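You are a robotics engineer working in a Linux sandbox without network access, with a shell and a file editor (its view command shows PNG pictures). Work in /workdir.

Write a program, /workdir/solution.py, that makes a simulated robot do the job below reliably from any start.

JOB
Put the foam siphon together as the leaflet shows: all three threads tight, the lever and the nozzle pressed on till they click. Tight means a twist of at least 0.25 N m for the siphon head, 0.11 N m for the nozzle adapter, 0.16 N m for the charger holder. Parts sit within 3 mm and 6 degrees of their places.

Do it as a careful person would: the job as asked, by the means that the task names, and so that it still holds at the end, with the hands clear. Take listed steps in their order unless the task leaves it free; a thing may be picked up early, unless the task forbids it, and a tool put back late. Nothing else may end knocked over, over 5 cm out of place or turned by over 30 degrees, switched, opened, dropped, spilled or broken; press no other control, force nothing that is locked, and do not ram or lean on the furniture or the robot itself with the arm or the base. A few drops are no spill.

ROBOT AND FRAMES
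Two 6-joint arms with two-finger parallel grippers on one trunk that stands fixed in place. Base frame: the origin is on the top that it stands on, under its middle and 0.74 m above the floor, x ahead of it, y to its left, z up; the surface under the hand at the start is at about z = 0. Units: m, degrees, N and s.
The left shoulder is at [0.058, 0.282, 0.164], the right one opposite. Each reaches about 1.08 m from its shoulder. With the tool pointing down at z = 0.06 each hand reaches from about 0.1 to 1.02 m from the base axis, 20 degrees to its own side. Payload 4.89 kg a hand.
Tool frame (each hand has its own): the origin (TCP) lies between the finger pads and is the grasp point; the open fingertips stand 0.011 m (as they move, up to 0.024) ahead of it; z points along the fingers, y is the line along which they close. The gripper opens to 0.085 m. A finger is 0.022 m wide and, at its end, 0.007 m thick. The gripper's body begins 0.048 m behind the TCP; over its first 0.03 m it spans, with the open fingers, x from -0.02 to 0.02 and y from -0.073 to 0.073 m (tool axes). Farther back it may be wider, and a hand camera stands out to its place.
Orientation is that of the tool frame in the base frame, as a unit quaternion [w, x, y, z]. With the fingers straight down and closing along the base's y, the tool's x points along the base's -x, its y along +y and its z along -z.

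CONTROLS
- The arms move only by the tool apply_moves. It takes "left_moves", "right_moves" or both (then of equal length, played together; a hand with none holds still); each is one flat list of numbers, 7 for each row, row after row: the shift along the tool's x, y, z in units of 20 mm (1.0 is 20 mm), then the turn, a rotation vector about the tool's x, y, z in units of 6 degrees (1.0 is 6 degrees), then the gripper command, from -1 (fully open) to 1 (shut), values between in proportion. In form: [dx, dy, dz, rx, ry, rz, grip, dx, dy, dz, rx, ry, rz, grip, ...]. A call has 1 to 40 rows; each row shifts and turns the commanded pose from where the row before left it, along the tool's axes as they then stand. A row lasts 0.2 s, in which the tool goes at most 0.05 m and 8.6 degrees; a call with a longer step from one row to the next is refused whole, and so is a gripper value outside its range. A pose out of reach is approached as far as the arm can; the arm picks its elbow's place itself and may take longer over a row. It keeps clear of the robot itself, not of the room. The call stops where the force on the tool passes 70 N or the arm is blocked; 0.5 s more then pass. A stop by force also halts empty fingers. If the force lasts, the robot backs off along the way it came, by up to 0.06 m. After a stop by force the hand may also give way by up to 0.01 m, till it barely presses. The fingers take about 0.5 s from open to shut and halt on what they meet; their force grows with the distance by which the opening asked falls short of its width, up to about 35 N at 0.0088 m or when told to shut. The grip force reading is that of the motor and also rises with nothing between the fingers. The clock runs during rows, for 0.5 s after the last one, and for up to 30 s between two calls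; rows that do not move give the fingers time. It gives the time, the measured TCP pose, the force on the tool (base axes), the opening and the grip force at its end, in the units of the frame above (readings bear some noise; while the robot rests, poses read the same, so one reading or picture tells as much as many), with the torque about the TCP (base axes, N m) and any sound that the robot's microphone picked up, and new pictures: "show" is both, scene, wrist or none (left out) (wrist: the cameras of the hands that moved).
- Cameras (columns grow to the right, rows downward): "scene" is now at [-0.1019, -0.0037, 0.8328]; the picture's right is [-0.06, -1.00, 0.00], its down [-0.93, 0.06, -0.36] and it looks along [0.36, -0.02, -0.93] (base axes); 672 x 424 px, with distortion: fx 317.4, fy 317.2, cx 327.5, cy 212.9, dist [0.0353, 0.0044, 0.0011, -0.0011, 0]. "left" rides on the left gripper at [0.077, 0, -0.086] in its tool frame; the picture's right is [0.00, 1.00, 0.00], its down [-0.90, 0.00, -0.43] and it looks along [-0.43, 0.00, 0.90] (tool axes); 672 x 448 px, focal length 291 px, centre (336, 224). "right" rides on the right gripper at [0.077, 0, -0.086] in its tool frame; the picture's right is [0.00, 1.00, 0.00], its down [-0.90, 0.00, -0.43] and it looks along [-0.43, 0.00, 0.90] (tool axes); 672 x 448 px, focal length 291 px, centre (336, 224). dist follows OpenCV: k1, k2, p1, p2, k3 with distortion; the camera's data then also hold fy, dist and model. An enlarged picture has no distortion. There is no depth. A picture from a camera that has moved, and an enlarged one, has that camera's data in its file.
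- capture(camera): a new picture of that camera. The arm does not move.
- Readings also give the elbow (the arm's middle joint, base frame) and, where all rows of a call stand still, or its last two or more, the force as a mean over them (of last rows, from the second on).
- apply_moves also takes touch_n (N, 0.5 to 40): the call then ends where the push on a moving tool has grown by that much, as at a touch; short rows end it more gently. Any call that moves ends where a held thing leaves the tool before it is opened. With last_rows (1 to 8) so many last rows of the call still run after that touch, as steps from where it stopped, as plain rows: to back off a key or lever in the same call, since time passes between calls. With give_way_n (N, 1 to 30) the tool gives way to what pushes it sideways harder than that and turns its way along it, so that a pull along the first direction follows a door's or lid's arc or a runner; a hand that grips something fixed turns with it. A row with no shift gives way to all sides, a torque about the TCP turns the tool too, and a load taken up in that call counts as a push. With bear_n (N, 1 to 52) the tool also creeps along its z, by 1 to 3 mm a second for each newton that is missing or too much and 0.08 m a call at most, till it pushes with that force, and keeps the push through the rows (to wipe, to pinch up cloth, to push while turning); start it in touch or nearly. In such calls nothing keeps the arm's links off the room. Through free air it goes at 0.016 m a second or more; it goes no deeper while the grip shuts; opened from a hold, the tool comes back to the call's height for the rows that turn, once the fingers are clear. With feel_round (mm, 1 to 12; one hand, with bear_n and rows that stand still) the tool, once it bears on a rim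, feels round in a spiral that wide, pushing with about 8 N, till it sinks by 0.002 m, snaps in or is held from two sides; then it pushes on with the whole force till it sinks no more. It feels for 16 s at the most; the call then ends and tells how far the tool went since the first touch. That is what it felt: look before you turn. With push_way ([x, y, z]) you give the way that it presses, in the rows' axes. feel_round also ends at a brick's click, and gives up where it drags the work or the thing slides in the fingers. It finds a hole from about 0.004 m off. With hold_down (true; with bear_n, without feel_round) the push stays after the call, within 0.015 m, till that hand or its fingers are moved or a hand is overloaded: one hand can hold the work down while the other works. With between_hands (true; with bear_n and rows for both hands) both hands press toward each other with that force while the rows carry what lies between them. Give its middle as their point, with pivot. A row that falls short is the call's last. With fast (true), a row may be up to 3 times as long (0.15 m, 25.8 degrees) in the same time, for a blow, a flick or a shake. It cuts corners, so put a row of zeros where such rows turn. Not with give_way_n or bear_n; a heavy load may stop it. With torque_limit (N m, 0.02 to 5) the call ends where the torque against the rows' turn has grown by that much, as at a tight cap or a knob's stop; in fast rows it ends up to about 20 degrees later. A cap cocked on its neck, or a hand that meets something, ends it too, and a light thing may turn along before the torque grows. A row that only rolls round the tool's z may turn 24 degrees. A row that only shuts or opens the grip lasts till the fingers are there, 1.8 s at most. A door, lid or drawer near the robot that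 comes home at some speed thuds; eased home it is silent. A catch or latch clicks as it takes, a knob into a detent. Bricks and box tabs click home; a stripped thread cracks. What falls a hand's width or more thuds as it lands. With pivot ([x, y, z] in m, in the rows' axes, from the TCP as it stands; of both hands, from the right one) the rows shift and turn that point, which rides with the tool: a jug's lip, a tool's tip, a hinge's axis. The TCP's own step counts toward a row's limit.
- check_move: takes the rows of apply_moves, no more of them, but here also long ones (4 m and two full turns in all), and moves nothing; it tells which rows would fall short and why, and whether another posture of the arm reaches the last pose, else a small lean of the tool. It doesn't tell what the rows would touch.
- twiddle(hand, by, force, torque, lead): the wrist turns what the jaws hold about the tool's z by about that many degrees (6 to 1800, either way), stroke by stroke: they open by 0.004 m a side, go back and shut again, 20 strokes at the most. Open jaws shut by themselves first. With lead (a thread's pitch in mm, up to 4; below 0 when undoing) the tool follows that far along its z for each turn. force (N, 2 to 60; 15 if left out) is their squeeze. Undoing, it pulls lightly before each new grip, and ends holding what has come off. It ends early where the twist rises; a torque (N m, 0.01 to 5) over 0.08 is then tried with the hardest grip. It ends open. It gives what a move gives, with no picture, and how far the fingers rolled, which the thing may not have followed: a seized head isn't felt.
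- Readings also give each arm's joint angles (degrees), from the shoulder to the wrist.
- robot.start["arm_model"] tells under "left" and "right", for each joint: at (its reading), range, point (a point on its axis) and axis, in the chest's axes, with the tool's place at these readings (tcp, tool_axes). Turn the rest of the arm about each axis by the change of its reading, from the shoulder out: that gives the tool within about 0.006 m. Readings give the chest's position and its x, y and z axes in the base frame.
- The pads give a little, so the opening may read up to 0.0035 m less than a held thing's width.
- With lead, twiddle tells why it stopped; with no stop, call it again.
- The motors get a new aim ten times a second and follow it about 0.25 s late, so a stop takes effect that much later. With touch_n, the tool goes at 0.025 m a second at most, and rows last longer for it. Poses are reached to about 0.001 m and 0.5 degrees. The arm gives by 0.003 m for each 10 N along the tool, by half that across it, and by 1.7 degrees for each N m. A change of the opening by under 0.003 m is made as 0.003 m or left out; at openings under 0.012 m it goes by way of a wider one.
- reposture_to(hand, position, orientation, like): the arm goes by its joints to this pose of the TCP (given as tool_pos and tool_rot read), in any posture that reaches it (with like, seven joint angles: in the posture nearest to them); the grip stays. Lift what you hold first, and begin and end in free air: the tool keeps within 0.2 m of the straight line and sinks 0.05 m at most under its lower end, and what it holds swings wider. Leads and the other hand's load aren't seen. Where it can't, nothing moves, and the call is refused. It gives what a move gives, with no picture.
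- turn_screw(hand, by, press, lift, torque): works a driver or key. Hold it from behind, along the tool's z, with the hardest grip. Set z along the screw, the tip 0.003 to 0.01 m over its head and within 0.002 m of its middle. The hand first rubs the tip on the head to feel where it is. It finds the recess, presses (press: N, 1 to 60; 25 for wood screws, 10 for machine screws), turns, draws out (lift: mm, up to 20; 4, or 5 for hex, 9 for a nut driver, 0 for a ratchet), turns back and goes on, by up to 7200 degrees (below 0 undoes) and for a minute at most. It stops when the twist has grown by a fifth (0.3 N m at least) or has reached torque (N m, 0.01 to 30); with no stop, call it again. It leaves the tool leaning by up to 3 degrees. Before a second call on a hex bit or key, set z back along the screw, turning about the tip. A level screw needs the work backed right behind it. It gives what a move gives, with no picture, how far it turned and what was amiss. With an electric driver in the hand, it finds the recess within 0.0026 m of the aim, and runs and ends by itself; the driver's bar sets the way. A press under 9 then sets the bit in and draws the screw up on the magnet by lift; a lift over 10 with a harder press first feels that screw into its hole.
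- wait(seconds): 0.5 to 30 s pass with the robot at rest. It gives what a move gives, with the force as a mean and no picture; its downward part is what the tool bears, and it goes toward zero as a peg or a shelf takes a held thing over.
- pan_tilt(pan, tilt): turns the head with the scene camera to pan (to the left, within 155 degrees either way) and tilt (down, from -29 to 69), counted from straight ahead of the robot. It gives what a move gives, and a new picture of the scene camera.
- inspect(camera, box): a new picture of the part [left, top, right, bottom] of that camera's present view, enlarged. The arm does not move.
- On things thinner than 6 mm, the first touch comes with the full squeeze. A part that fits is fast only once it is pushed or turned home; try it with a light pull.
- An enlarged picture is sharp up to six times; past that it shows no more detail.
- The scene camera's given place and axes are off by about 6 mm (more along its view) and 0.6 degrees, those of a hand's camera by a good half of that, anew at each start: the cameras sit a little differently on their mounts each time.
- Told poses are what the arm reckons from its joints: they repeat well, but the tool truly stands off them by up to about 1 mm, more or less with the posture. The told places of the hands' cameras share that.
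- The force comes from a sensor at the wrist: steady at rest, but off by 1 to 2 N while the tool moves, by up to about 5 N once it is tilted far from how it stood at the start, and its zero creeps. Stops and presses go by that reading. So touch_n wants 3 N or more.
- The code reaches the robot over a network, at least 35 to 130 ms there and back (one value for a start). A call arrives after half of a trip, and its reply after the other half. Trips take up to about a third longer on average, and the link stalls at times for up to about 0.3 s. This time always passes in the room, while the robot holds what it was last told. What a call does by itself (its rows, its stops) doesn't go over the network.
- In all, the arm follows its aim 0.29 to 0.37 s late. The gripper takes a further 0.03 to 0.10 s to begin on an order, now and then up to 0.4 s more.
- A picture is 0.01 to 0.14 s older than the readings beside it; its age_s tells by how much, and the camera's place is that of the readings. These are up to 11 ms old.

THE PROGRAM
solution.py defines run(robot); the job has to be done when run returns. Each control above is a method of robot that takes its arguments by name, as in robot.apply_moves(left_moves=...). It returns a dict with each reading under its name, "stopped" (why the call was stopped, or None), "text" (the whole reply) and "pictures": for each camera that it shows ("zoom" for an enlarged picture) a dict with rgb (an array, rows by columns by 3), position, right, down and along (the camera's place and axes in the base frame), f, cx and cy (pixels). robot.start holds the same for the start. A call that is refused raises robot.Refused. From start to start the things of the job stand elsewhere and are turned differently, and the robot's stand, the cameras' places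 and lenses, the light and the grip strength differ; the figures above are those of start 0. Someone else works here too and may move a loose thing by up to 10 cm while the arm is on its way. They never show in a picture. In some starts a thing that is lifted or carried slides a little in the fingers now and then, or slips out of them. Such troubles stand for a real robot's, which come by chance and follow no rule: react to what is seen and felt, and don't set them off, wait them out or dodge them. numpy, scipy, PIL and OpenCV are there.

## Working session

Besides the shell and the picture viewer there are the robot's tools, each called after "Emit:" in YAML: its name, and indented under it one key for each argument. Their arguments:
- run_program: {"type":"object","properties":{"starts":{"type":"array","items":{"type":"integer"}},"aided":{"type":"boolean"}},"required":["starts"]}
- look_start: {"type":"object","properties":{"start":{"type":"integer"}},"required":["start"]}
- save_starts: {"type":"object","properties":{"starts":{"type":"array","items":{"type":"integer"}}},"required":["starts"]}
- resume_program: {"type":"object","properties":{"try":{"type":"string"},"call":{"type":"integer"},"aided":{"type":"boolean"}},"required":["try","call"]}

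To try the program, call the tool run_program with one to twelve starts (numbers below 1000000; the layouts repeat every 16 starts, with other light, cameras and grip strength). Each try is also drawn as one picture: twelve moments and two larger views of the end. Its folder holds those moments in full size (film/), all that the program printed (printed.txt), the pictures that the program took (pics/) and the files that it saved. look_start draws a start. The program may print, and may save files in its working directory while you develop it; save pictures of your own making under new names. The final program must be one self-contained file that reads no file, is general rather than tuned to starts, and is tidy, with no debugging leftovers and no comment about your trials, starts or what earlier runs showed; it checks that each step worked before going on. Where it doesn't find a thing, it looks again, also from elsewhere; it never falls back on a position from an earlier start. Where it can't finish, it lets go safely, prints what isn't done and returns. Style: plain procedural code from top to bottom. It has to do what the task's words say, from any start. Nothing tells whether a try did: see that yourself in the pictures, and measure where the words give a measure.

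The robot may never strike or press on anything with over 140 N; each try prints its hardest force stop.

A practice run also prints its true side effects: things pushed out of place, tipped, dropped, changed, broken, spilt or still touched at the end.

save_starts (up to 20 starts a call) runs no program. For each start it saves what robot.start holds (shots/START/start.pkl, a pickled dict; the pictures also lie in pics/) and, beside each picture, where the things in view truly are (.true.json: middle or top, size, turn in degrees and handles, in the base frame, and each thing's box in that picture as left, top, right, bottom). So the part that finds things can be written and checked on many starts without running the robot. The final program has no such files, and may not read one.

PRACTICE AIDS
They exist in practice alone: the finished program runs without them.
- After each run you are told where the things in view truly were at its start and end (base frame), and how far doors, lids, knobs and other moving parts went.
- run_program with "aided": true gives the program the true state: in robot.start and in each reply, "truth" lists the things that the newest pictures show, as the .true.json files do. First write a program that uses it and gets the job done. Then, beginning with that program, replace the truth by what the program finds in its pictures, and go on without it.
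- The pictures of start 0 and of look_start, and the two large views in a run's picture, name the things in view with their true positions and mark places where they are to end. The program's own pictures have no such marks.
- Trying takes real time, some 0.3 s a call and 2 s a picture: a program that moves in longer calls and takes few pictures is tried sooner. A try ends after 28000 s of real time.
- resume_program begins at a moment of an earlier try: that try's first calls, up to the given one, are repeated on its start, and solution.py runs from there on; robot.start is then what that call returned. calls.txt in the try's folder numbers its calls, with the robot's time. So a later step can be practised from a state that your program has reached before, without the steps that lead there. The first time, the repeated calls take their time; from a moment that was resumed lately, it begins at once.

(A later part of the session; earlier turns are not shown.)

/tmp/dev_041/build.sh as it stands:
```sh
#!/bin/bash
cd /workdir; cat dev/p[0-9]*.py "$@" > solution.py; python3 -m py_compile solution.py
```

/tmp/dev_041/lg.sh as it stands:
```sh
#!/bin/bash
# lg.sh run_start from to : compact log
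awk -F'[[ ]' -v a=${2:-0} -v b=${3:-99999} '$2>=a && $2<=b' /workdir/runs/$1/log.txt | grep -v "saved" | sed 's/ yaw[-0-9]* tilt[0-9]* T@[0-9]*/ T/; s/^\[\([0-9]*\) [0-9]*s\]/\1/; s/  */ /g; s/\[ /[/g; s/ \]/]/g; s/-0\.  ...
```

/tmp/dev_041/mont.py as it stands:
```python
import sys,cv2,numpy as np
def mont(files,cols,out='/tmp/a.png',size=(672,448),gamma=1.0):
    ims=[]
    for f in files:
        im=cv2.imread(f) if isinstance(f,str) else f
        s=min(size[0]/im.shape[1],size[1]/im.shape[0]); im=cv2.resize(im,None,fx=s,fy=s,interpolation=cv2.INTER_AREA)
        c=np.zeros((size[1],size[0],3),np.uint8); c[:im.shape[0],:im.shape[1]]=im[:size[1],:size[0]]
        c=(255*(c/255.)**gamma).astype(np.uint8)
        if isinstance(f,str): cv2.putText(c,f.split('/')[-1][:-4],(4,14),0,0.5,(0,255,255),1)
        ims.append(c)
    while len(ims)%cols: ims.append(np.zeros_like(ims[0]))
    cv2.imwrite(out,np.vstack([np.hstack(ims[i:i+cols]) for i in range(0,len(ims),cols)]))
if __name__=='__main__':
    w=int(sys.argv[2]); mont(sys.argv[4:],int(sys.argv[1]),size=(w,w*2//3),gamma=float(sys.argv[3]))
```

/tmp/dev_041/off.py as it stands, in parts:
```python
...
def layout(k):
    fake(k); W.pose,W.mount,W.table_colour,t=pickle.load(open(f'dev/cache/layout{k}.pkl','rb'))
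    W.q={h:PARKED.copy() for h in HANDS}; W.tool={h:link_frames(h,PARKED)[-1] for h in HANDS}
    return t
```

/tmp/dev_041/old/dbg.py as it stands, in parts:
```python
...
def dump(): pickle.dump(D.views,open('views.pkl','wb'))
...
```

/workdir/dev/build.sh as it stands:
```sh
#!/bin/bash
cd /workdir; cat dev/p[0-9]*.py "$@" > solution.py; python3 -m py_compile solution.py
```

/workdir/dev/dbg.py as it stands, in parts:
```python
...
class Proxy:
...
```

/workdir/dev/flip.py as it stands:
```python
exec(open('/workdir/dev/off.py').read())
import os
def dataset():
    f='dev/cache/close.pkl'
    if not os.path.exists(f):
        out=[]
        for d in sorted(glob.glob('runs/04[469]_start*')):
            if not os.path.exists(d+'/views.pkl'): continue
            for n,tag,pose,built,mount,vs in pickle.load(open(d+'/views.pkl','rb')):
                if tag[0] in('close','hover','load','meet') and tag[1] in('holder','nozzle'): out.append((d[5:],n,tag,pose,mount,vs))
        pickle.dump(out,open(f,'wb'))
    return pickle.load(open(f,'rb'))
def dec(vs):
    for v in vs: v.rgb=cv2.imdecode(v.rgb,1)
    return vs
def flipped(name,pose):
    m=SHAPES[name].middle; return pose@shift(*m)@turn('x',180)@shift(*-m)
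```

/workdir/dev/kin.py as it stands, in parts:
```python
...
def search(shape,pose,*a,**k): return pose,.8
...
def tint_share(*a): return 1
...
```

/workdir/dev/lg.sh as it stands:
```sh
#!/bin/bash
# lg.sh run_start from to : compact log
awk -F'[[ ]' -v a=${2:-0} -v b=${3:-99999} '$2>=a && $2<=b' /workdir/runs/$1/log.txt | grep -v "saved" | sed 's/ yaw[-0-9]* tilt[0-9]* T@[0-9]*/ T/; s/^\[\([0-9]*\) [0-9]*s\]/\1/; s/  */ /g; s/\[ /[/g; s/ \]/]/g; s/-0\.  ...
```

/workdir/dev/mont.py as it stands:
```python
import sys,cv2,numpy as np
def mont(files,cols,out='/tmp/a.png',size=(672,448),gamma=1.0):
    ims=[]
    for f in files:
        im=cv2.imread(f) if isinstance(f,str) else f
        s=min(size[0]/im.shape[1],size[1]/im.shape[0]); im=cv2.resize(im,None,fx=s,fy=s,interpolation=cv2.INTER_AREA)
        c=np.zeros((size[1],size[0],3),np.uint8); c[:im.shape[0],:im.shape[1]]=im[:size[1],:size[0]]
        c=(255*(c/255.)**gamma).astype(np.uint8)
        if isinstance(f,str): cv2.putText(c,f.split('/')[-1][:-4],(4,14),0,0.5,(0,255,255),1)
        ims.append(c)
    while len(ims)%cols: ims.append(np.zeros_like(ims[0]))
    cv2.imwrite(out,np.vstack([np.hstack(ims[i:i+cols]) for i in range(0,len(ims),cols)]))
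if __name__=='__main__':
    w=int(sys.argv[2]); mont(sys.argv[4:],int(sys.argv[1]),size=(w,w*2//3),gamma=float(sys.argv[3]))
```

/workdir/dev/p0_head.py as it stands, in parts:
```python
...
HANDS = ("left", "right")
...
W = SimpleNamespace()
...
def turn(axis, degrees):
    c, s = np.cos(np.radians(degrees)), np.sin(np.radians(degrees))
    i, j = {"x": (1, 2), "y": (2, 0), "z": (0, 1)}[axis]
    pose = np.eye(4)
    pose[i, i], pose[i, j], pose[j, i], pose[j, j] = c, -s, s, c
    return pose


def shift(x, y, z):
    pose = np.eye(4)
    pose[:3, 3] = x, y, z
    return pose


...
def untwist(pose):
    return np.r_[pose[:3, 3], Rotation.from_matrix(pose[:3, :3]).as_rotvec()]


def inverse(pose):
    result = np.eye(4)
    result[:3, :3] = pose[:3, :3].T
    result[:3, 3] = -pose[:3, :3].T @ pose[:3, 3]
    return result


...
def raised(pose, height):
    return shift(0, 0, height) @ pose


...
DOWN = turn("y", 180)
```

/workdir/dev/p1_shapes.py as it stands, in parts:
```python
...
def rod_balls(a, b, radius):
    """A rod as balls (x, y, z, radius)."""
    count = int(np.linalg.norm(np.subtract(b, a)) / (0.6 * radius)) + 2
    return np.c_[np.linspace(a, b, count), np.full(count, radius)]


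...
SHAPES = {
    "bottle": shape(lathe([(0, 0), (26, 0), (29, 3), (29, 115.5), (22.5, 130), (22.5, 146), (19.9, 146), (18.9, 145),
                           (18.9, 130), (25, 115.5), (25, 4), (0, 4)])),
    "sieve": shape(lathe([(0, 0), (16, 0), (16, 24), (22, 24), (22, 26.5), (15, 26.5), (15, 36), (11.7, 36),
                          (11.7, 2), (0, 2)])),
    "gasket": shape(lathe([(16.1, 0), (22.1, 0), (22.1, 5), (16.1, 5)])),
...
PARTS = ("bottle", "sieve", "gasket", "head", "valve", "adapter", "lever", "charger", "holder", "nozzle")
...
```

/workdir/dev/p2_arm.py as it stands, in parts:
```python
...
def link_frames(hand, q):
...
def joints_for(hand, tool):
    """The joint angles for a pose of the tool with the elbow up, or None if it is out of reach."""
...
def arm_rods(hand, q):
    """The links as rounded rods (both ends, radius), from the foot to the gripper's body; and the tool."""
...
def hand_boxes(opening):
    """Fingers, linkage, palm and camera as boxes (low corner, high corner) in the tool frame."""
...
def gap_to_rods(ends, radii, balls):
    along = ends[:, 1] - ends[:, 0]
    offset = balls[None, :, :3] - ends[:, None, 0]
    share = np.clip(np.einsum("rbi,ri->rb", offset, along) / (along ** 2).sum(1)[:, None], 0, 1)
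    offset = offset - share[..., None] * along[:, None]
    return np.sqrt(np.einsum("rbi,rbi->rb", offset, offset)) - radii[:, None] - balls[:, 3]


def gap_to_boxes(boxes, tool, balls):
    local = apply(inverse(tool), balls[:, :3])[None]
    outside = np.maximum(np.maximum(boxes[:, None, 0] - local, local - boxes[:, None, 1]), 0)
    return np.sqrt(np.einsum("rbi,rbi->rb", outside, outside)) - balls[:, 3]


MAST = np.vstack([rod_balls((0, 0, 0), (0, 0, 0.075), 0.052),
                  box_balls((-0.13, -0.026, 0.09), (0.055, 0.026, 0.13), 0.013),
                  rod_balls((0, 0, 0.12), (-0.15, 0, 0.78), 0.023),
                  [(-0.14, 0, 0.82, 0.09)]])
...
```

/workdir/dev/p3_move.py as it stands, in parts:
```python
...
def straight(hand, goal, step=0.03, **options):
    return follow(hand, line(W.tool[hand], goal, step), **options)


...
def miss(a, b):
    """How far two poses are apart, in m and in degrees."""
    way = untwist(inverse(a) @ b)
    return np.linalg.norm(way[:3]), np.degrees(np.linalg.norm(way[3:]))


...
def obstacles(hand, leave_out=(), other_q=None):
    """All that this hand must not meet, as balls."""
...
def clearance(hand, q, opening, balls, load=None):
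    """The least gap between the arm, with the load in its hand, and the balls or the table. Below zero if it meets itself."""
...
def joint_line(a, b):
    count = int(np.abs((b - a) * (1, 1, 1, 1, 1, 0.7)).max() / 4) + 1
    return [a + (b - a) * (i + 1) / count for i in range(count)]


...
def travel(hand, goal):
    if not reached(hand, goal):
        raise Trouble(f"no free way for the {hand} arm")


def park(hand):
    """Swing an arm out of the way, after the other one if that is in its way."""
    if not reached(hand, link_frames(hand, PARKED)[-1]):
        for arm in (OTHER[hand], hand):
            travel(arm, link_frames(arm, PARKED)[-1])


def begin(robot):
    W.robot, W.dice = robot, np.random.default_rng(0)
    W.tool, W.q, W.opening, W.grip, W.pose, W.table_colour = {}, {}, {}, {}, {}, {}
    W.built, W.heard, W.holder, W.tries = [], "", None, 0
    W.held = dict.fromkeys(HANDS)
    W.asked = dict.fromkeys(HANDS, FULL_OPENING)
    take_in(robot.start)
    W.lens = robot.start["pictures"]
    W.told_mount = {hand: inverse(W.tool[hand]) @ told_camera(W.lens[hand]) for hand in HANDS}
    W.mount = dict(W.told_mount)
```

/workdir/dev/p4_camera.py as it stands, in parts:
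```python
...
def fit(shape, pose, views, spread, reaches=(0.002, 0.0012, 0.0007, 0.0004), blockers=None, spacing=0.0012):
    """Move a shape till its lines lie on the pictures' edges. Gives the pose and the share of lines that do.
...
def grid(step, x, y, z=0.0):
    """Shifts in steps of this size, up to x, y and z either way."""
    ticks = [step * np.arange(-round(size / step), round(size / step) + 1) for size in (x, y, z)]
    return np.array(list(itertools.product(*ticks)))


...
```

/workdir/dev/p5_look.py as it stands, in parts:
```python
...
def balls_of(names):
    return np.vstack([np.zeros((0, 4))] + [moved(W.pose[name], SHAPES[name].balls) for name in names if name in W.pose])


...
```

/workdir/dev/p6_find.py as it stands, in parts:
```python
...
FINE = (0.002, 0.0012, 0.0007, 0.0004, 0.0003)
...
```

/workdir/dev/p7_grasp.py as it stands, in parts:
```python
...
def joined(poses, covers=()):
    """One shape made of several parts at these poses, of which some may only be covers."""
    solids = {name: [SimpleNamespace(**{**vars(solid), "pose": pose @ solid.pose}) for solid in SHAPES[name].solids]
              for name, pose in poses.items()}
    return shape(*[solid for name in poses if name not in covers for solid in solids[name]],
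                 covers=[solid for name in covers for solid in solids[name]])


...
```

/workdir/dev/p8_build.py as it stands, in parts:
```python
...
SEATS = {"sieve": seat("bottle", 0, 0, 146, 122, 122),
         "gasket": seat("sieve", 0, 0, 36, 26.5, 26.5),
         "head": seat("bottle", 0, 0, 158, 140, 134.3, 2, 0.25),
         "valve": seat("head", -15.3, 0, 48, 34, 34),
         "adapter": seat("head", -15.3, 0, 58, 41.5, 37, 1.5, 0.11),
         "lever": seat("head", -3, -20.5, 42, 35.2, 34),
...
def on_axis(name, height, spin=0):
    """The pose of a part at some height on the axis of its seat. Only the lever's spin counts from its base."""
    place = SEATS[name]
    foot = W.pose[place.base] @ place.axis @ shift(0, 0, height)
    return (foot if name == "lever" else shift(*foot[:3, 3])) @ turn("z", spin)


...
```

View /workdir/runs/049_start17/film.png

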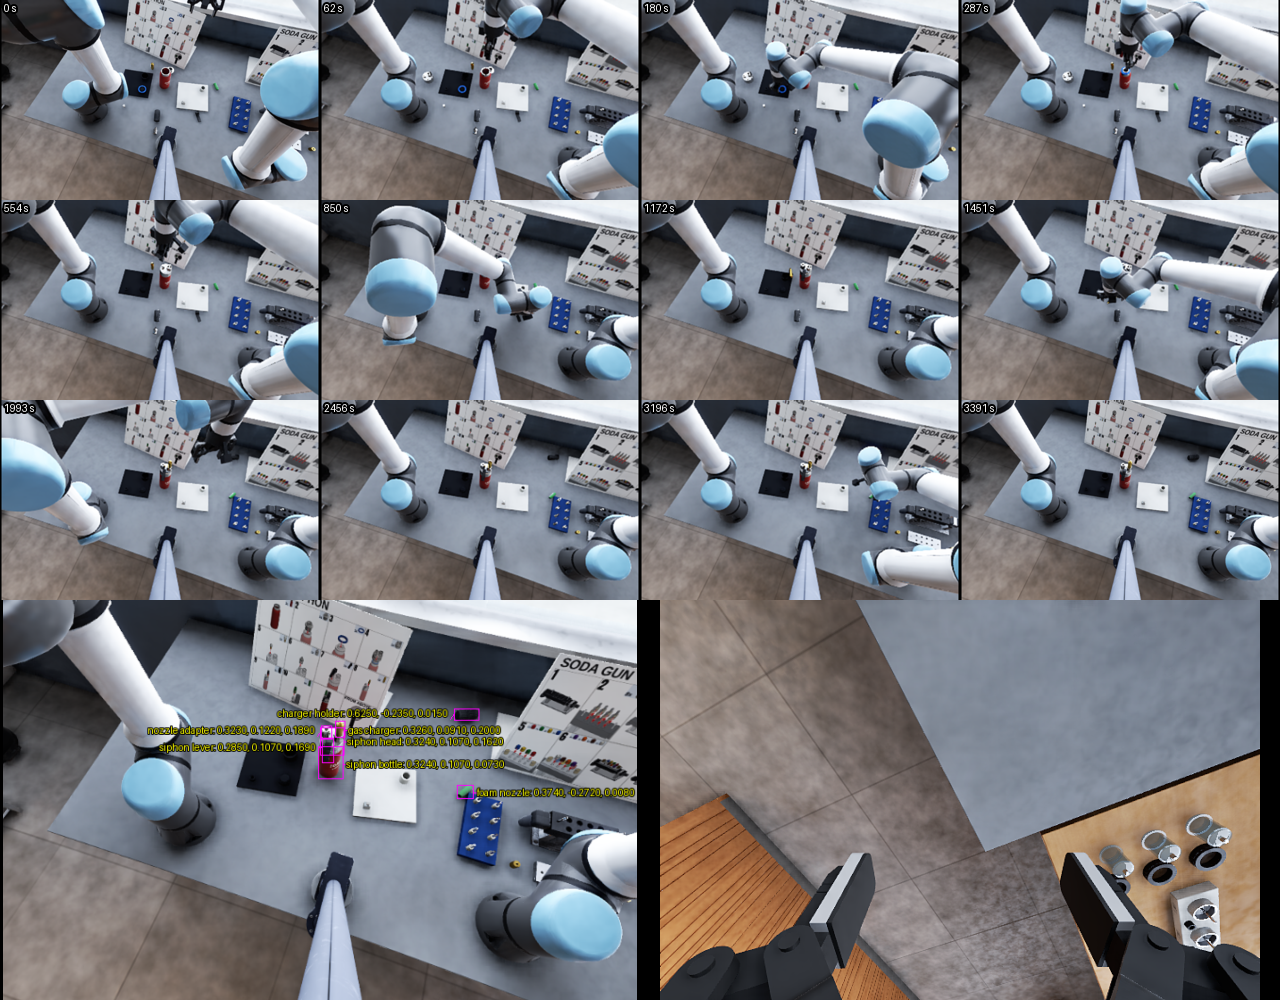

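```bash
cd /workdir; cat > /tmp/t.py <<'EOF'
exec(open('/workdir/dev/flip.py').read())
layout(0); note=lambda *a,**k:None
def close(name,views):
    shape, blockers = SHAPES[name], balls_of(set(W.pose) - {name})
    g=search(shape, W.pose[name], views, grid(0.002, 0.008, 0.008, 0.008), 0.002, blockers)[0]
    r=[]
    for g in (g,W.pose[name]):
        pose,a=fit(shape, g, views, (0.003, 0.003, 0.003, 8, 8, 8), (0.003, *FINE[:3]), blockers)
        r.append(f"{a:.2f}/{tint_share(name,pose,views):.2f}/{miss(pose,W.pose[name])[0]*1000:.0f}")
    covers = [other for other in W.built if other != name]
    part = joined({other: inverse(W.pose[name]) @ W.pose[other] for other in covers+[name]}, covers)
    pose,a=fit(part, W.pose[name], views, (0.003, 0.003, 0.003, 8, 8, 8), (0.003, *FINE[:3]), balls_of(set(W.pose)-set(covers)-{name}))
    pose,b=fit(part, W.pose[name], views, (0.0007, 0.0007, 0.002, 2, 2, 1), FINE[1:], balls_of(set(W.pose)-set(covers)-{name}))
    return ' '.join(r)+f" cov {a:.2f} {b:.2f}"
R={}
for d in ['049_start16','049_start25','049_start26','049_start20','049_start27']:
    last={}
    for e in pickle.load(open(f'runs/{d}/views.pkl','rb')):
        if e[1][0]=='seat': last[e[1][1]]=e; R.setdefault((d,e[1][1]),e)
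    for name,e in last.items():
        n,tag,pose,built,mount,vs=e; dec(vs); W.pose,W.built,W.mount=dict(pose),list(built),mount
        W.table_colour={h:np.float32([135,137,146]) for h in HANDS}
        W.table_colour=pickle.load(open(f'runs/{d}/state_sieve.pkl','rb'))[2]['table_colour']
        print(name,'present',close(name,vs))
        if name!='nozzle':
            nx=PARTS[PARTS.index(name)+1]; W.pose[nx]=on_axis(nx,SEATS[nx].rest)
            print(nx,'absent ',close(nx,vs))
EOF
export OMP_NUM_THREADS=1; time python3 /tmp/t.py | sort -s -k1,2
```

```text
adapter absent  0.33/0.67/11 0.24/0.83/3 cov 0.24 0.15
adapter absent  0.31/0.93/13 0.17/0.64/2 cov 0.17 0.09
adapter absent  0.38/0.27/10 0.25/0.30/5 cov 0.25 0.12
adapter absent  0.26/0.23/17 0.26/0.75/6 cov 0.26 0.10
adapter absent  0.35/0.94/11 0.26/0.72/3 cov 0.26 0.13
adapter present 0.87/1.00/0 0.87/1.00/0 cov 0.87 0.63
adapter present 0.70/0.95/1 0.81/0.95/0 cov 0.81 0.52
adapter present 0.81/0.95/1 0.81/0.95/1 cov 0.81 0.56
adapter present 0.85/1.00/1 0.85/1.00/1 cov 0.85 0.62
adapter present 0.84/0.94/0 0.84/0.94/0 cov 0.84 0.62
charger absent  0.50/0.03/8 0.57/0.00/4 cov 0.49 0.28
charger absent  0.42/0.01/17 0.50/0.01/3 cov 0.46 0.33
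charger absent  0.45/0.00/13 0.55/0.00/4 cov 0.47 0.25
charger absent  0.51/0.00/7 0.46/0.00/2 cov 0.41 0.22
charger absent  0.38/0.02/15 0.53/0.01/3 cov 0.43 0.27
charger present 0.81/0.91/3 0.80/0.91/3 cov 0.78 0.58
charger present 0.53/0.66/11 0.73/0.79/3 cov 0.74 0.60
charger present 0.73/0.93/3 0.73/0.92/3 cov 0.75 0.53
charger present 0.76/0.91/0 0.76/0.91/0 cov 0.80 0.57
charger present 0.78/0.86/0 0.78/0.86/0 cov 0.80 0.62
gasket absent  0.65/0.00/5 0.65/0.00/5 cov 0.73 0.28
gasket absent  0.65/0.00/5 0.66/0.00/5 cov 0.71 0.45
gasket absent  0.58/0.00/3 0.58/0.00/3 cov 0.66 0.47
gasket absent  0.61/0.00/4 0.61/0.00/4 cov 0.69 0.31
gasket absent  0.63/0.00/4 0.63/0.00/4 cov 0.69 0.29
gasket present 0.71/0.92/1 0.71/0.92/1 cov 0.81 0.68
gasket present 0.70/0.95/1 0.70/0.95/1 cov 0.82 0.60
gasket present 0.77/1.00/2 0.76/1.00/2 cov 0.86 0.64
gasket present 0.70/1.00/0 0.70/1.00/0 cov 0.81 0.54
gasket present 0.76/0.98/1 0.76/0.98/1 cov 0.85 0.59
head absent  0.24/0.31/12 0.20/0.25/4 cov 0.20 0.08
head absent  0.19/0.39/10 0.17/0.25/2 cov 0.17 0.08
head absent  0.22/0.41/10 0.18/0.28/2 cov 0.18 0.09
head absent  0.21/0.26/11 0.18/0.15/2 cov 0.18 0.08
head absent  0.22/0.42/9 0.23/0.33/1 cov 0.23 0.11
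head present 0.77/0.92/0 0.77/0.92/0 cov 0.77 0.53
head present 0.78/0.90/0 0.78/0.90/0 cov 0.78 0.51
head present 0.71/0.87/2 0.71/0.87/2 cov 0.71 0.44
head present 0.76/0.88/0 0.76/0.88/0 cov 0.76 0.50
head present 0.75/0.91/0 0.75/0.91/0 cov 0.75 0.51
holder absent  0.30/0.03/11 0.19/0.02/4 cov 0.19 0.09
holder absent  0.41/0.08/12 0.28/0.06/2 cov 0.28 0.17
holder absent  0.36/0.05/12 0.19/0.02/4 cov 0.19 0.10
holder absent  0.46/0.08/10 0.35/0.08/2 cov 0.35 0.20
holder absent  0.40/0.10/11 0.30/0.05/2 cov 0.30 0.19
holder present 0.69/0.52/1 0.69/0.52/1 cov 0.69 0.57
holder present 0.69/0.70/0 0.69/0.70/0 cov 0.69 0.54
holder present 0.78/0.71/2 0.78/0.71/2 cov 0.78 0.59
holder present 0.63/0.46/1 0.63/0.46/1 cov 0.63 0.41
holder present 0.80/0.76/1 0.80/0.76/1 cov 0.80 0.66
lever absent  0.20/0.03/8 0.19/0.01/4 cov 0.19 0.06
lever absent  0.18/0.17/11 0.14/0.32/3 cov 0.15 0.09
lever absent  0.16/0.05/13 0.13/0.04/2 cov 0.13 0.07
lever absent  0.26/0.55/10 0.17/0.61/1 cov 0.17 0.07
lever absent  0.22/0.12/10 0.12/0.07/4 cov 0.13 0.07
lever present 0.71/0.95/1 0.71/0.95/1 cov 0.71 0.50
lever present 0.66/0.97/1 0.66/0.97/1 cov 0.66 0.50
lever present 0.75/0.44/1 0.75/0.44/1 cov 0.75 0.54
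lever present 0.67/0.88/0 0.67/0.88/0 cov 0.67 0.44
lever present 0.76/0.95/0 0.76/0.95/0 cov 0.76 0.51
nozzle absent  0.12/0.00/13 0.20/0.00/1 cov 0.19 0.13
nozzle absent  0.21/0.00/8 0.21/0.00/3 cov 0.22 0.12
nozzle absent  0.51/0.00/12 0.52/0.00/0 cov 0.52 0.28
nozzle absent  0.44/0.00/7 0.38/0.00/5 cov 0.38 0.17
nozzle absent  0.10/0.00/13 0.25/0.00/6 cov 0.25 0.11
nozzle present 0.94/0.84/0 0.94/0.84/0 cov 0.94 0.87
nozzle present 0.94/0.59/0 0.94/0.59/0 cov 0.94 0.83
nozzle present 0.91/0.69/3 0.91/0.70/3 cov 0.91 0.75
nozzle present 0.91/0.48/0 0.91/0.48/0 cov 0.91 0.65
nozzle present 0.95/0.54/1 0.95/0.55/1 cov 0.95 0.85
sieve present 0.71/1.00/0 0.71/1.00/0 cov 0.68 0.55
sieve present 0.86/0.84/1 0.86/0.84/1 cov 0.82 0.67
sieve present 0.68/0.97/2 0.68/0.97/2 cov 0.67 0.51
sieve present 0.70/0.95/1 0.70/0.95/1 cov 0.67 0.49
sieve present 0.76/1.00/1 0.76/1.00/1 cov 0.74 0.60
valve absent  0.39/0.01/13 0.49/0.23/3 cov 0.45 0.23
valve absent  0.35/0.25/8 0.38/0.31/3 cov 0.37 0.23
valve absent  0.41/0.26/15 0.39/0.39/3 cov 0.36 0.17
valve absent  0.65/0.21/10 0.42/0.38/5 cov 0.43 0.20
valve absent  0.41/0.87/14 0.45/0.18/4 cov 0.42 0.26
valve present 0.73/0.79/1 0.73/0.79/1 cov 0.73 0.51
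valve present 0.76/0.94/1 0.76/0.94/1 cov 0.76 0.51
valve present 0.74/0.57/3 0.74/0.57/3 cov 0.74 0.42
valve present 0.57/1.00/4 0.81/0.95/1 cov 0.81 0.63
valve present 0.72/0.86/1 0.72/0.86/1 cov 0.72 0.48
real	0m23.564s
user	0m23.229s
sys	0m0.243s
```

```bash
cd /workdir; grep -h " met " runs/04[4-9]_start*/log.txt | cut -c1-420; python3 - <<'EOF'
import pickle
s=pickle.load(open('/workdir/shots/0/start.pkl','rb'))
for j in s['arm_model']['left']['joints'] if isinstance(s['arm_model']['left'],dict) and 'joints' in s['arm_model']['left'] else [s['arm_model']['left']]: print(j)
EOF
```

```text
[373 732s] TROUBLE add_part the right hand met something on its way in
[594 1188s] TROUBLE take_places the right hand met something on its way in
[564 1136s] met [ -0.   -0.1 -21.8  -0.1  -0.1  -0.2] [ 60.7  25.7 120.8 128.3 158.9 109.6] [-0.6, -0.7, 1.9] left hand out of reach, approached as far as the arm can: row 2 (row 2: the arm would meet the robot's body; short by 0.022 m and 0.0 degrees)
[565 1138s] TROUBLE take_places the left hand met something on its way in
[570 1145s] met [ -0.1   0.2 -50.2  -0.2  -0.2  -0.1] [ 60.7  19.2 129.6 156.8 147.9  80.4] [0.0, 0.1, 1.2] left hand out of reach, approached as far as the arm can: row 1 (row 1: the arm would meet the robot's body; short by 0.025 m and 0.0 degrees)
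[571 1147s] TROUBLE take_places the left hand met something on its way in
[424 862s] met [ 0.1 -1.1 -5.5 -0.   0.3  0. ] [ 44.6 -10.9 150.  128.7 101.3 -47.1] [-0.6, -0.1, 0.3] stopped in row 3 (right hand): the force on the tool changed by as much as was asked; the commanded pose now lies on the row's line, as far along as the tool got
[425 863s] TROUBLE add_part the right hand met something on its way in
[483 1012s] met [ -0.8  -0.  -20.6  -0.2  -0.1  -0.3] [ 61.   24.7 122.8 129.4 159.  109. ] [-0.4, 2.2, -0.2] right hand out of reach, approached as far as the arm can: row 2 (row 2: the arm would meet the robot's body; short by 0.02 m and 0.0 degrees)
[484 1014s] TROUBLE take_places the right hand met something on its way in
[629 1330s] met [  0.2  -0.2 -42.9   0.    0.3   0.1] [ 60.1  18.7 131.5 159.4 147.3  79.2] [-0.3, 1.8, 0.8] right hand out of reach, approached as far as the arm can: row 1 (row 1: the arm would meet the robot's body; short by 0.018 m and 0.0 degrees)
[630 1332s] TROUBLE take_places the right hand met something on its way in
[636 1344s] met [  0.3   0.1 -18.6   0.1  -0.1  -0.1] [ 60.7  25.  122.6 129.2 159.  109.4] [-0.2, 2.4, 0.1] right hand out of reach, approached as far as the arm can: row 2 (row 2: the arm would meet the robot's body; short by 0.019 m and 0.0 degrees)
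[637 1346s] TROUBLE take_places the right hand met something on its way in
[726 1537s] met [  0.1   0.3 -18.7  -0.   -0.    0. ] [ 60.7  25.1 122.7 130.  159.  108.9] [0.0, 2.1, -0.1] right hand out of reach, approached as far as the arm can: row 2 (row 2: the arm would meet the robot's body; short by 0.019 m and 0.0 degrees)
[727 1538s] TROUBLE take_places the right hand met something on its way in
{'at': [1.01, 9.77, 0.0, 85.82, 95.62, 89.98, 1.02], 'range': [[-170.0, 170.0], [-95.0, 112.0], [0.0, 0.0], [2.0, 164.0], [-66.0, 273.0], [-170.0, 170.0], [-175.0, 175.0]], 'point': [[0.06, 0.42, 0.0], [0.0576, 0.282, 0.0], [0.0576, 0.282, 0.0], [0.132, 0.4117, 0.4189], [0.5221, 0.4049, 0.3807], [0.5198, 0.2779, 0.3807], [0.6199, 0.2761, 0.2807]], 'axis': [[0.0, 0.0, -1.0], [0.0176, 0.9998, 0.0], [0.0, 0.0, 0.0], [0.0176, 0.9998, 0.0], [-0.0176, -0.9998, 0.0], [0.9998, -0.0176, 0.0005], [-0.0005, 0.0003, 1.0]], 'slides': [False, False, False, False, False, False, False], 'tcp': [0.6199, 0.2761, 0.1387], 'tool_axes': [[-1.0, -0.0002, -0.0005], [-0.0002, 1.0, -0.0003], [0.0005, -0.0003, -1.0]]}
```

```bash
cd /workdir; W=170 dev/lg.sh 049_start21 405 760 | grep -vE "stroke|seat|siphon [12]|load" | head -70
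```

```text
409 start lever 0
418 close lever [0.64 0.64 0.63 0.44 0.41 0.36 0.35] [160.5 -218.9 8] T[160 -219 8] yaw-10 tilt90
418 way right 1 15 4
422 hover lever 0.64 [0.5 -0.4 0 0 0 1] [160.5 -218.9 8] T[160 -219 8] yaw-10 tilt90
424 met [0.1 -1.1 -5.5 0 0.3 0] [44.6 -10.9 150 128.7 101.3 -47.1] [-0.6, -0.1, 0.3] stopped in row 3 (right hand): the force on the tool changed by as much as was asked
425 TROUBLE add_part the right hand met something on its way in
426 start lever 1
432 close lever [0.71 0.71 0.51 0.43 0.42 0.3 0.27] [160.3 -219.4 8] T[160 -219 8] yaw-10 tilt90
432 way right 1 15 4
435 hover lever 0.47 [0.5 0 0 0 0 0] [160.3 -219.4 8] T[160 -219 8] yaw-10 tilt90
446 meet lever 0.9 [-0.1 0 -0.4 -0.7 -1.9 -0.7] [283.7 125 101.3] T[283 125 101] yaw-69 tilt46
452 TROUBLE add_part no room to work on the lever
457 laid lever [0.36 0.3 0]
461 start lever 2
467 close lever [0.68 0.68 0.41 0.34 0.29 0.29 0.23] [361.6 300.8 7.8] T[361 300 8] yaw-60 tilt17
467 way left 0 4 16
470 hover lever 0.47 [0.2 -0.7 0 0 0 1.2] [361.6 300.8 7.8] T[361 300 8] yaw-60 tilt17
475 plan lever left 0 True
483 met [-0.8 0 -20.6 -0.2 -0.1 -0.3] [61 24.7 122.8 129.4 159 109] [-0.4, 2.2, -0.2] right hand out of reach, approached as far as the arm can: row 2 (row 2: the arm wou
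484 TROUBLE take_places the right hand met something on its way in
484 plan lever left 0 True
494 TROUBLE take_places no free way for the right arm
494 plan lever left 0 True
506 TROUBLE take_places no free way for the right arm
506 plan lever left 0 True
523 in lever [0.1 0.1 34.6 -0.4 0 0]
536 HEARD snap
536 press 18 5.4 snap
543 start charger 0
551 close charger [0.78 0.78 0.33 0.33 0.28 0.2 0.18] [160.2 -116 40.5] T[160 -115 41] yaw48 tilt0
551 way left 0 0 18
554 hover charger 0.69 [0.5 -0.1 0.1 0.1 0 0] [160.2 -116 40.5] T[160 -115 41] yaw48 tilt0
559 plan charger left 20 False
570 in charger [-0.4 0.5 34 0.2 -0.1 0]
576 start holder 0
582 close holder [0.87 0.87 0.86 0.72 0.68 0.43 0.29] [253.9 -57.8 23.8] T[253 -57 23] yaw99 tilt90
582 way left 1 5 30
585 hover holder 0.41 [0.8 0.2 0 0 0 0.4] [253.9 -57.8 23.8] T[253 -57 23] yaw99 tilt90
591 TROUBLE add_part no way to hand the holder over
594 laid holder [0.34 -0.26 0]
598 start holder 1
603 close holder [0.69 0.69 0.68 0.57 0.57 0.26 0.2] [344.5 -257.4 15] T[344 -257 15] yaw100 tilt90
603 way right 1 0 30
606 hover holder 0.39 [0.4 -0.1 0 0 0.1 -0.2] [344.5 -257.4 15] T[344 -257 15] yaw100 tilt90
617 meet holder 0.79 [-0.3 0.1 0 0 -0.4 0] [241.6 166.6 113.9] T[241 166 113] yaw151 tilt54
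623 plan holder left 260 True
629 met [0.2 -0.2 -42.9 0 0.3 0.1] [60.1 18.7 131.5 159.4 147.3 79.2] [-0.3, 1.8, 0.8] right hand out of reach, approached as far as the arm can: row 1 (row 1: the arm wo
630 TROUBLE take_places the right hand met something on its way in
630 plan holder left 0 True
636 met [0.3 0.1 -18.6 0.1 -0.1 -0.1] [60.7 25 122.6 129.2 159 109.4] [-0.2, 2.4, 0.1] right hand out of reach, approached as far as the arm can: row 2 (row 2: the arm wo
637 TROUBLE take_places the right hand met something on its way in
637 plan holder left 0 True
652 in holder [-0.4 0 53.3 0.1 -0.3 -0.2]
695 tight holder 0.16 0.16 0.21 0.22 0.25 0.25 0.29 0.26 0.34 0.31 0.28 0.25 0.17 0.3 0.42
703 start nozzle 0
711 close nozzle [0.9 0.51 0.51 0.48 0.47 0.44 0.4] [245.5 -173.1 14.7] T[245 -173 14] yaw-25 tilt71
711 way left 0 41 16
714 hover nozzle 0.83 [-0.2 0.3 0 0.1 0 0] [245.5 -173.1 14.7] T[245 -173 14] yaw-25 tilt71
719 plan nozzle left 220 True
726 met [0.1 0.3 -18.7 0 0 0] [60.7 25.1 122.7 130 159 108.9] [0.0, 2.1, -0.1] right hand out of reach, approached as far as the arm can: row 2 (row 2: the arm would meet
727 TROUBLE take_places the right hand met something on its way in
727 plan nozzle left 210 True
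738 TROUBLE take_places no free way for the right arm
738 plan nozzle left 200 True
749 TROUBLE take_places no free way for the right arm
749 plan nozzle left 240 True
```

```bash
cd /workdir; grep -h "stopped\b" runs/04[4-9]_start*/log.txt | grep -v "STOP\|stroke\|felt\| met " | cut -c1-300 | head; cat > /tmp/t.py <<'EOF'
exec(open('/workdir/dev/off.py').read())
layout(0)
for q in ([60.7,25.7,120.8,128.3,158.9,109.6],[60.7,19.2,129.6,156.8,147.9,80.4],[61,24.7,122.8,129.4,159,109],[60.1,18.7,131.5,159.4,147.3,79.2]):
    q=np.array(q); ends,r,tool=arm_rods('left',q)
    print(tool[:3,3],tool[:3,2]); print(' mast',gap_to_rods(ends,r,MAST).min(1).round(3), gap_to_boxes(hand_boxes(.085),tool,MAST).min().round(3))
    own=[rod_balls(*ends[i],r[i]) for i in range(9)]
    for i in range(5,9): print(' ',i,[round(float(gap_to_rods(ends[i:i+1],r[i:i+1],own[j]).min()),3) for j in range(0,i-1)], ends[i].round(3).tolist())
    print('  hand',[round(float(gap_to_boxes(hand_boxes(.085),tool,own[j]).min()),3) for j in range(7)])
EOF
python3 /tmp/t.py
```

```text
[90 223s] stopped left stops so far: 1, the hardest at 132 N | stopped in row 20 (left hand): the force on the tool passed its limit at 132 N (the readings are from after the stop); the commanded pose is now the measured one
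[91 224s] stopped left stops so far: 2, the hardest at 132 N | stopped in row 3 (left hand): the force on the tool passed its limit at 80 N (the readings are from after the stop); the commanded pose is now the measured one
[92 225s] stopped left stops so far: 3, the hardest at 132 N | stopped in row 3 (left hand): the force on the tool passed its limit at 84 N (the readings are from after the stop); the commanded pose is now the measured one
[93 227s] stopped left stops so far: 4, the hardest at 132 N | stopped in row 4 (left hand): the force on the tool passed its limit at 89 N (the readings are from after the stop); the commanded pose is now the measured one
[94 228s] stopped left stops so far: 5, the hardest at 132 N | stopped in row 4 (left hand): the force on the tool passed its limit at 74 N (the readings are from after the stop); the commanded pose is now the measured one
[95 229s] stopped left stops so far: 6, the hardest at 132 N | stopped in row 4 (left hand): the force on the tool passed its limit at 70 N (the readings are from after the stop); the commanded pose is now the measured one
[170 422s] stopped left stops so far: 7, the hardest at 132 N | stopped in row 25 (left hand): the force on the tool passed its limit at 77 N (the readings are from after the stop); the commanded pose is now the measured one
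[171 424s] stopped left stops so far: 8, the hardest at 132 N | stopped in row 4 (left hand): the force on the tool passed its limit at 71 N (the readings are from after the stop); the commanded pose is now the measured one
[172 425s] stopped left stops so far: 9, the hardest at 132 N | stopped in row 3 (left hand): the force on the tool passed its limit at 89 N (the readings are from after the stop); the commanded pose is now the measured one
[173 426s] stopped left stops so far: 10, the hardest at 132 N | stopped in row 3 (left hand): the force on the tool passed its limit at 83 N (the readings are from after the stop); the commanded pose is now the measured one
[0.3693 0.0564 0.1061] [ 0.7586  0.5546 -0.342 ]
 mast [0.297 0.31  0.246 0.153 0.129 0.175 0.085 0.077 0.105] 0.185
  5 [0.303, 0.25, 0.261, 0.037] [[0.144, 0.256, 0.547], [0.25, 0.067, 0.22]]
  6 [0.312, 0.297, 0.298, 0.242, 0.287] [[0.267, 0.077, 0.22], [0.148, 0.01, 0.22]]
  7 [0.321, 0.306, 0.284, 0.227, 0.276, 0.042] [[0.132, 0.017, 0.225], [0.186, -0.078, 0.189]]
  8 [0.37, 0.376, 0.376, 0.341, 0.367, 0.026, 0.015] [[0.171, -0.089, 0.196], [0.29, -0.002, 0.142]]
  hand [0.328, 0.34, 0.343, 0.344, 0.379, 0.02, 0.019]
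[0.3469 0.0538 0.1166] [ 0.7749  0.3501 -0.5262]
 mast [0.297 0.31  0.246 0.179 0.156 0.173 0.081 0.074 0.109] 0.139
  5 [0.262, 0.213, 0.223, 0.037] [[0.122, 0.295, 0.565], [0.222, 0.118, 0.23]]
  6 [0.263, 0.241, 0.242, 0.208, 0.287] [[0.239, 0.127, 0.23], [0.12, 0.06, 0.23]]
  7 [0.272, 0.252, 0.227, 0.194, 0.282, 0.042] [[0.104, 0.068, 0.228], [0.159, -0.031, 0.244]]
  8 [0.348, 0.348, 0.343, 0.293, 0.328, 0.037, 0.015] [[0.144, -0.038, 0.254], [0.266, 0.017, 0.172]]
  hand [0.312, 0.317, 0.316, 0.331, 0.383, 0.024, 0.022]
[0.3616 0.0655 0.106 ] [ 0.7626  0.55   -0.3406]
 mast [0.297 0.31  0.247 0.156 0.132 0.171 0.078 0.072 0.094] 0.177
  5 [0.294, 0.243, 0.253, 0.037] [[0.14, 0.261, 0.55], [0.242, 0.077, 0.22]]
  6 [0.3, 0.285, 0.285, 0.235, 0.287] [[0.26, 0.087, 0.22], [0.14, 0.02, 0.22]]
  7 [0.31, 0.294, 0.272, 0.22, 0.276, 0.042] [[0.124, 0.028, 0.224], [0.177, -0.068, 0.188]]
  8 [0.357, 0.364, 0.364, 0.334, 0.366, 0.026, 0.015] [[0.162, -0.079, 0.195], [0.282, 0.008, 0.142]]
  hand [0.316, 0.327, 0.331, 0.336, 0.378, 0.021, 0.02]
[0.345  0.064  0.1133] [ 0.7726  0.3446 -0.5333]
 mast [0.297 0.31  0.244 0.181 0.158 0.175 0.081 0.074 0.106] 0.136
  5 [0.251, 0.204, 0.214, 0.037] [[0.122, 0.298, 0.567], [0.219, 0.13, 0.226]]
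  6 [0.251, 0.229, 0.23, 0.199, 0.287] [[0.236, 0.139, 0.226], [0.118, 0.071, 0.226]]
  7 [0.261, 0.241, 0.215, 0.185, 0.282, 0.042] [[0.101, 0.079, 0.224], [0.158, -0.019, 0.242]]
  8 [0.337, 0.337, 0.331, 0.283, 0.324, 0.037, 0.015] [[0.143, -0.026, 0.253], [0.264, 0.028, 0.169]]
  hand [0.302, 0.307, 0.306, 0.324, 0.382, 0.025, 0.022]
```

```bash
cd /workdir; cat > dev/t1.py <<'EOF'
def run1(robot):
    begin(Proxy(robot))
    for hand in HANDS:
        straight(hand, raised(W.tool[hand], max(0.01, 0.36 - W.tool[hand][2, 3])))
    park("right"); hand="left"
    travel(hand, shift(0.3,0.1,0.3)@DOWN)
    out=[]; balls=obstacles(hand); chest=np.array([(0,0,.164,0)])
    while len(out)<330:
        x,y,z,yaw,lean,spin=W.dice.uniform(-1,1,6)*(.22,.3,.15,180,75,180)+(.2,0,.16,0,0,0)
        pose=shift(x,y,z)@turn("z",yaw)@turn("y",lean)@DOWN@turn("z",spin)
        q=joints_for(hand,pose)
        if q is None or clearance(hand,q,.085,balls)<0: continue
        ends,r,_=arm_rods(hand,q)
        if gap_to_rods(ends[2:],0*r[2:],chest).min()>.17 and gap_to_rods(ends[2:],r[2:],MAST).min()>.07 and len(out)<270: continue
        way=joint_line(W.q[hand],q); way=way[::-1][::3][::-1]
        poses=[link_frames(hand,a)[-1] for a in way]
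        if len(out)%2: poses=poses[-1:]
        steps=[untwist(inverse(a)@b) for a,b in zip([W.tool[hand]]+poses,poses)]
        rows=[[*(s[:3]/.02),*(np.degrees(s[3:])/6),-1] for s in steps]
        try: t=W.robot.check_move(left_moves=np.ravel(rows).tolist())['text']
        except W.robot.Refused as e: t='REFUSED '+str(e)
        out.append((way,len(poses),t))
    pickle.dump(out,open('probe.pkl','wb'))
EOF
dev/build.sh dev/dbg.py dev/t1.py
```

```text
(no output)
```

Emit:
run_program:
  starts: [0]

```text
start 0: the program ran to its end; ended at 27 s after 334 calls; force stops 0; side effects: none; picture: runs/050_start0/film.png
truly, at the start (base frame, m): siphon bottle middle [0.295, 0.043, 0.073], turned -170.0 degrees; infusion sieve middle [0.38, 0.203, 0.018], turned -84.0 degrees; head gasket middle [0.24, 0.15, 0.023], turned 90.0 degrees; piston valve middle [0.178, 0.19, 0.012], turned 179.0 degrees; gas charger middle [0.144, -0.162, 0.033], turned 38.0 degrees; siphon head middle [0.087, 0.148, 0.028], turned 38.0 degrees; nozzle adapter middle [0.205, -0.216, 0.011], turned 28.0 degrees; siphon lever middle [0.406, 0.116, 0.008], turned -36.0 degrees; charger holder middle [0.161, 0.053, 0.015], turned -117.0 degrees; foam nozzle middle [0.111, -0.018, 0.008], turned 63.0 degrees; siphon leaflet middle [0.587, 0.032, 0.133], turned -90.0 degrees; gun valve middle [0.347, -0.401, 0.029], turned 90.0 degrees
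truly, at the end (base frame, m): siphon bottle middle [0.295, 0.043, 0.073], turned -170.0 degrees; infusion sieve middle [0.38, 0.203, 0.018], turned -84.0 degrees; head gasket middle [0.24, 0.15, 0.023], turned 90.0 degrees; piston valve middle [0.178, 0.19, 0.012], turned 179.0 degrees; gas charger middle [0.144, -0.162, 0.033], turned 38.0 degrees; siphon head middle [0.087, 0.148, 0.028], turned 38.0 degrees; nozzle adapter middle [0.205, -0.216, 0.011], turned 28.0 degrees; siphon lever middle [0.406, 0.116, 0.008], turned -36.0 degrees; charger holder middle [0.161, 0.053, 0.015], turned -117.0 degrees; foam nozzle middle [0.111, -0.018, 0.008], turned 63.0 degrees; sieve rack middle [0.28, 0.195, 0.017], turned -90.0 degrees; siphon leaflet middle [0.587, 0.032, 0.133], turned -90.0 degrees; charger rack middle [0.32, -0.138, 0.019], turned -123.0 degrees
calls 334 real 34
```

```bash
cd /workdir; cat > /tmp/t.py <<'EOF'
exec(open('/workdir/dev/off.py').read())
import re,collections
layout(0)
out=pickle.load(open('runs/050_start0/probe.pkl','rb'))
print(collections.Counter(re.sub(r'[-\d.]+','#',t)[:140] for _,_,t in out).most_common(12))
print(out[0][2]); print([t for _,_,t in out if 'body' in t][0])
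EOF
python3 /tmp/t.py | cut -c1-2500
```

```text
[('every row is in reach', 302), ('left hand would fall short: row # (row #: joint # at its end (# is at the shoulder); short by # m and # degrees; another posture of the arm ', 23), ("left hand would fall short: row #, #, # (row #: the arm would meet the robot's body; short by # m and # degrees; another posture of the arm ", 1), ("left hand would fall short: row #, # (row #: the arm would meet the robot's body; short by # m and # degrees; another posture of the arm rea", 1), ("left hand would fall short: row # (row #: the arm would meet the robot's body; short by # m and # degrees; another posture of the arm reache", 1), ("left hand would fall short: row #, # (row #: the arm would meet the robot's body; short by # m and # degrees; no clear posture reaches the l", 1), ("left hand would fall short: row # (row #: the arm would meet the robot's body; short by # m and # degrees; no clear posture reaches the last", 1)]
every row is in reach
left hand would fall short: row 4, 5, 6 (row 4: the arm would meet the robot's body; short by 0.014 m and 4.0 degrees; another posture of the arm reaches the last pose)
```

```bash
cd /workdir; cat > /tmp/t.py <<'EOF'
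exec(open('/workdir/dev/off.py').read())
import re,collections
layout(0)
out=pickle.load(open('runs/050_start0/probe.pkl','rb'))
ok=[];bad=[]
for way,n,t in out:
    if 'body' in t:
        rows=[int(x) for x in re.search(r'row ([\d, ]+) \(',t).group(1).split(',')]; short=re.search(r'short by ([\d.]+) m and ([\d.]+)',t).groups()
        q=way[-n:][rows[0]-1]; bad.append((q,short))
    elif 'every' in t: ok+=way[-n:]
bad+=[(np.array(q),'stop') for q in ([60.7,25.7,120.8,128.3,158.9,109.6],[60.7,19.2,129.6,156.8,147.9,80.4],[61,24.7,122.8,129.4,159,109],[60.1,18.7,131.5,159.4,147.3,79.2])]
def d(q,z):
    ends,r,tool=arm_rods('left',q); c=np.array([(0,0,z,0)])
    return np.r_[gap_to_rods(ends,0*r,c)[2:,0],gap_to_boxes(hand_boxes(.085),tool,c).min()]
for z in (.12,.164,.2):
    print('z',z,'ok min',np.min([d(q,z) for q in ok],0).round(3))
    for q,s in bad: print('  ',d(q,z).round(3),s, (arm_rods('left',q)[0][7,0]).round(3))
P=np.array([arm_rods('left',q)[0][7,0] for q in ok]); R=np.hypot(P[:,0],P[:,1])
print(np.c_[P,R][np.argsort(np.linalg.norm(P-(0,0,.164),axis=1))[:14]].round(3))
EOF
python3 /tmp/t.py
```

```text
z 0.12 ok min [0.268 0.187 0.214 0.205 0.134 0.122 0.115 0.038]
   [0.409 0.416 0.623 0.285 0.261 0.187 0.133 0.079] ('0.014', '4.0') [-0.027  0.097  0.375]
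   [0.414 0.427 0.666 0.302 0.286 0.208 0.178 0.104] ('0.014', '11.0') [-0.048  0.166  0.366]
   [0.423 0.394 0.458 0.257 0.252 0.261 0.244 0.18 ] ('0.111', '33.0') [-0.081 -0.119  0.338]
   [0.337 0.346 0.525 0.325 0.228 0.22  0.248 0.235] ('0.003', '4.0') [0.137 0.084 0.269]
   [0.376 0.305 0.362 0.337 0.325 0.31  0.411 0.351] ('0.053', '8.0') [ 0.158 -0.211  0.282]
   [0.354 0.344 0.465 0.278 0.179 0.17  0.207 0.251] stop [0.132 0.017 0.225]
   [0.354 0.354 0.498 0.274 0.173 0.165 0.201 0.2  ] stop [0.104 0.068 0.228]
   [0.354 0.346 0.47  0.273 0.173 0.164 0.195 0.242] stop [0.124 0.028 0.224]
   [0.352 0.353 0.5   0.276 0.174 0.165 0.197 0.199] stop [0.101 0.079 0.224]
z 0.164 ok min [0.264 0.161 0.185 0.179 0.11  0.1   0.099 0.024]
   [0.406 0.409 0.59  0.248 0.22  0.143 0.101 0.068] ('0.014', '4.0') [-0.027  0.097  0.375]
   [0.411 0.421 0.636 0.268 0.25  0.168 0.144 0.093] ('0.014', '11.0') [-0.048  0.166  0.366]
   [0.421 0.372 0.419 0.219 0.216 0.226 0.226 0.162] ('0.111', '33.0') [-0.081 -0.119  0.338]
   [0.334 0.337 0.487 0.307 0.202 0.192 0.222 0.234] ('0.003', '4.0') [0.137 0.084 0.269]
   [0.374 0.275 0.319 0.306 0.305 0.289 0.395 0.349] ('0.053', '8.0') [ 0.158 -0.211  0.282]
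   [0.351 0.326 0.425 0.265 0.159 0.147 0.195 0.263] stop [0.132 0.017 0.225]
   [0.351 0.34  0.459 0.259 0.149 0.14  0.174 0.21 ] stop [0.104 0.068 0.228]
   [0.352 0.329 0.43  0.26  0.152 0.141 0.183 0.254] stop [0.124 0.028 0.224]
   [0.349 0.34  0.461 0.262 0.151 0.142 0.17  0.209] stop [0.101 0.079 0.224]
z 0.2 ok min [0.267 0.145 0.165 0.158 0.101 0.091 0.081 0.021]
   [0.408 0.407 0.565 0.22  0.187 0.108 0.076 0.064] ('0.014', '4.0') [-0.027  0.097  0.375]
   [0.413 0.419 0.613 0.243 0.223 0.136 0.119 0.095] ('0.014', '11.0') [-0.048  0.166  0.366]
   [0.422 0.354 0.388 0.189 0.19  0.199 0.217 0.155] ('0.111', '33.0') [-0.081 -0.119  0.338]
   [0.336 0.33  0.457 0.297 0.186 0.175 0.206 0.24 ] ('0.003', '4.0') [0.137 0.084 0.269]
   [0.375 0.251 0.285 0.283 0.293 0.276 0.385 0.352] ('0.053', '8.0') [ 0.158 -0.211  0.282]
   [0.353 0.312 0.393 0.259 0.15  0.136 0.192 0.27 ] stop [0.132 0.017 0.225]
   [0.353 0.329 0.428 0.253 0.137 0.127 0.158 0.224] stop [0.104 0.068 0.228]
   [0.353 0.315 0.398 0.255 0.143 0.129 0.18  0.265] stop [0.124 0.028 0.224]
   [0.351 0.329 0.43  0.256 0.14  0.13  0.154 0.224] stop [0.101 0.079 0.224]
[[ 0.068  0.065  0.198  0.094]
 [ 0.091 -0.025  0.21   0.094]
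 [ 0.083  0.012  0.238  0.084]
 [ 0.107  0.03   0.221  0.111]
 [ 0.045  0.094  0.235  0.104]
 [ 0.102  0.013  0.238  0.103]
 [ 0.013  0.111  0.226  0.112]
 [ 0.112  0.032  0.217  0.117]
 [ 0.025  0.094  0.248  0.097]
 [ 0.088  0.024  0.259  0.091]
 [ 0.095  0.059  0.234  0.112]
 [ 0.071  0.102  0.216  0.124]
 [ 0.106  0.051  0.231  0.117]
 [ 0.104 -0.007  0.251  0.105]]
```

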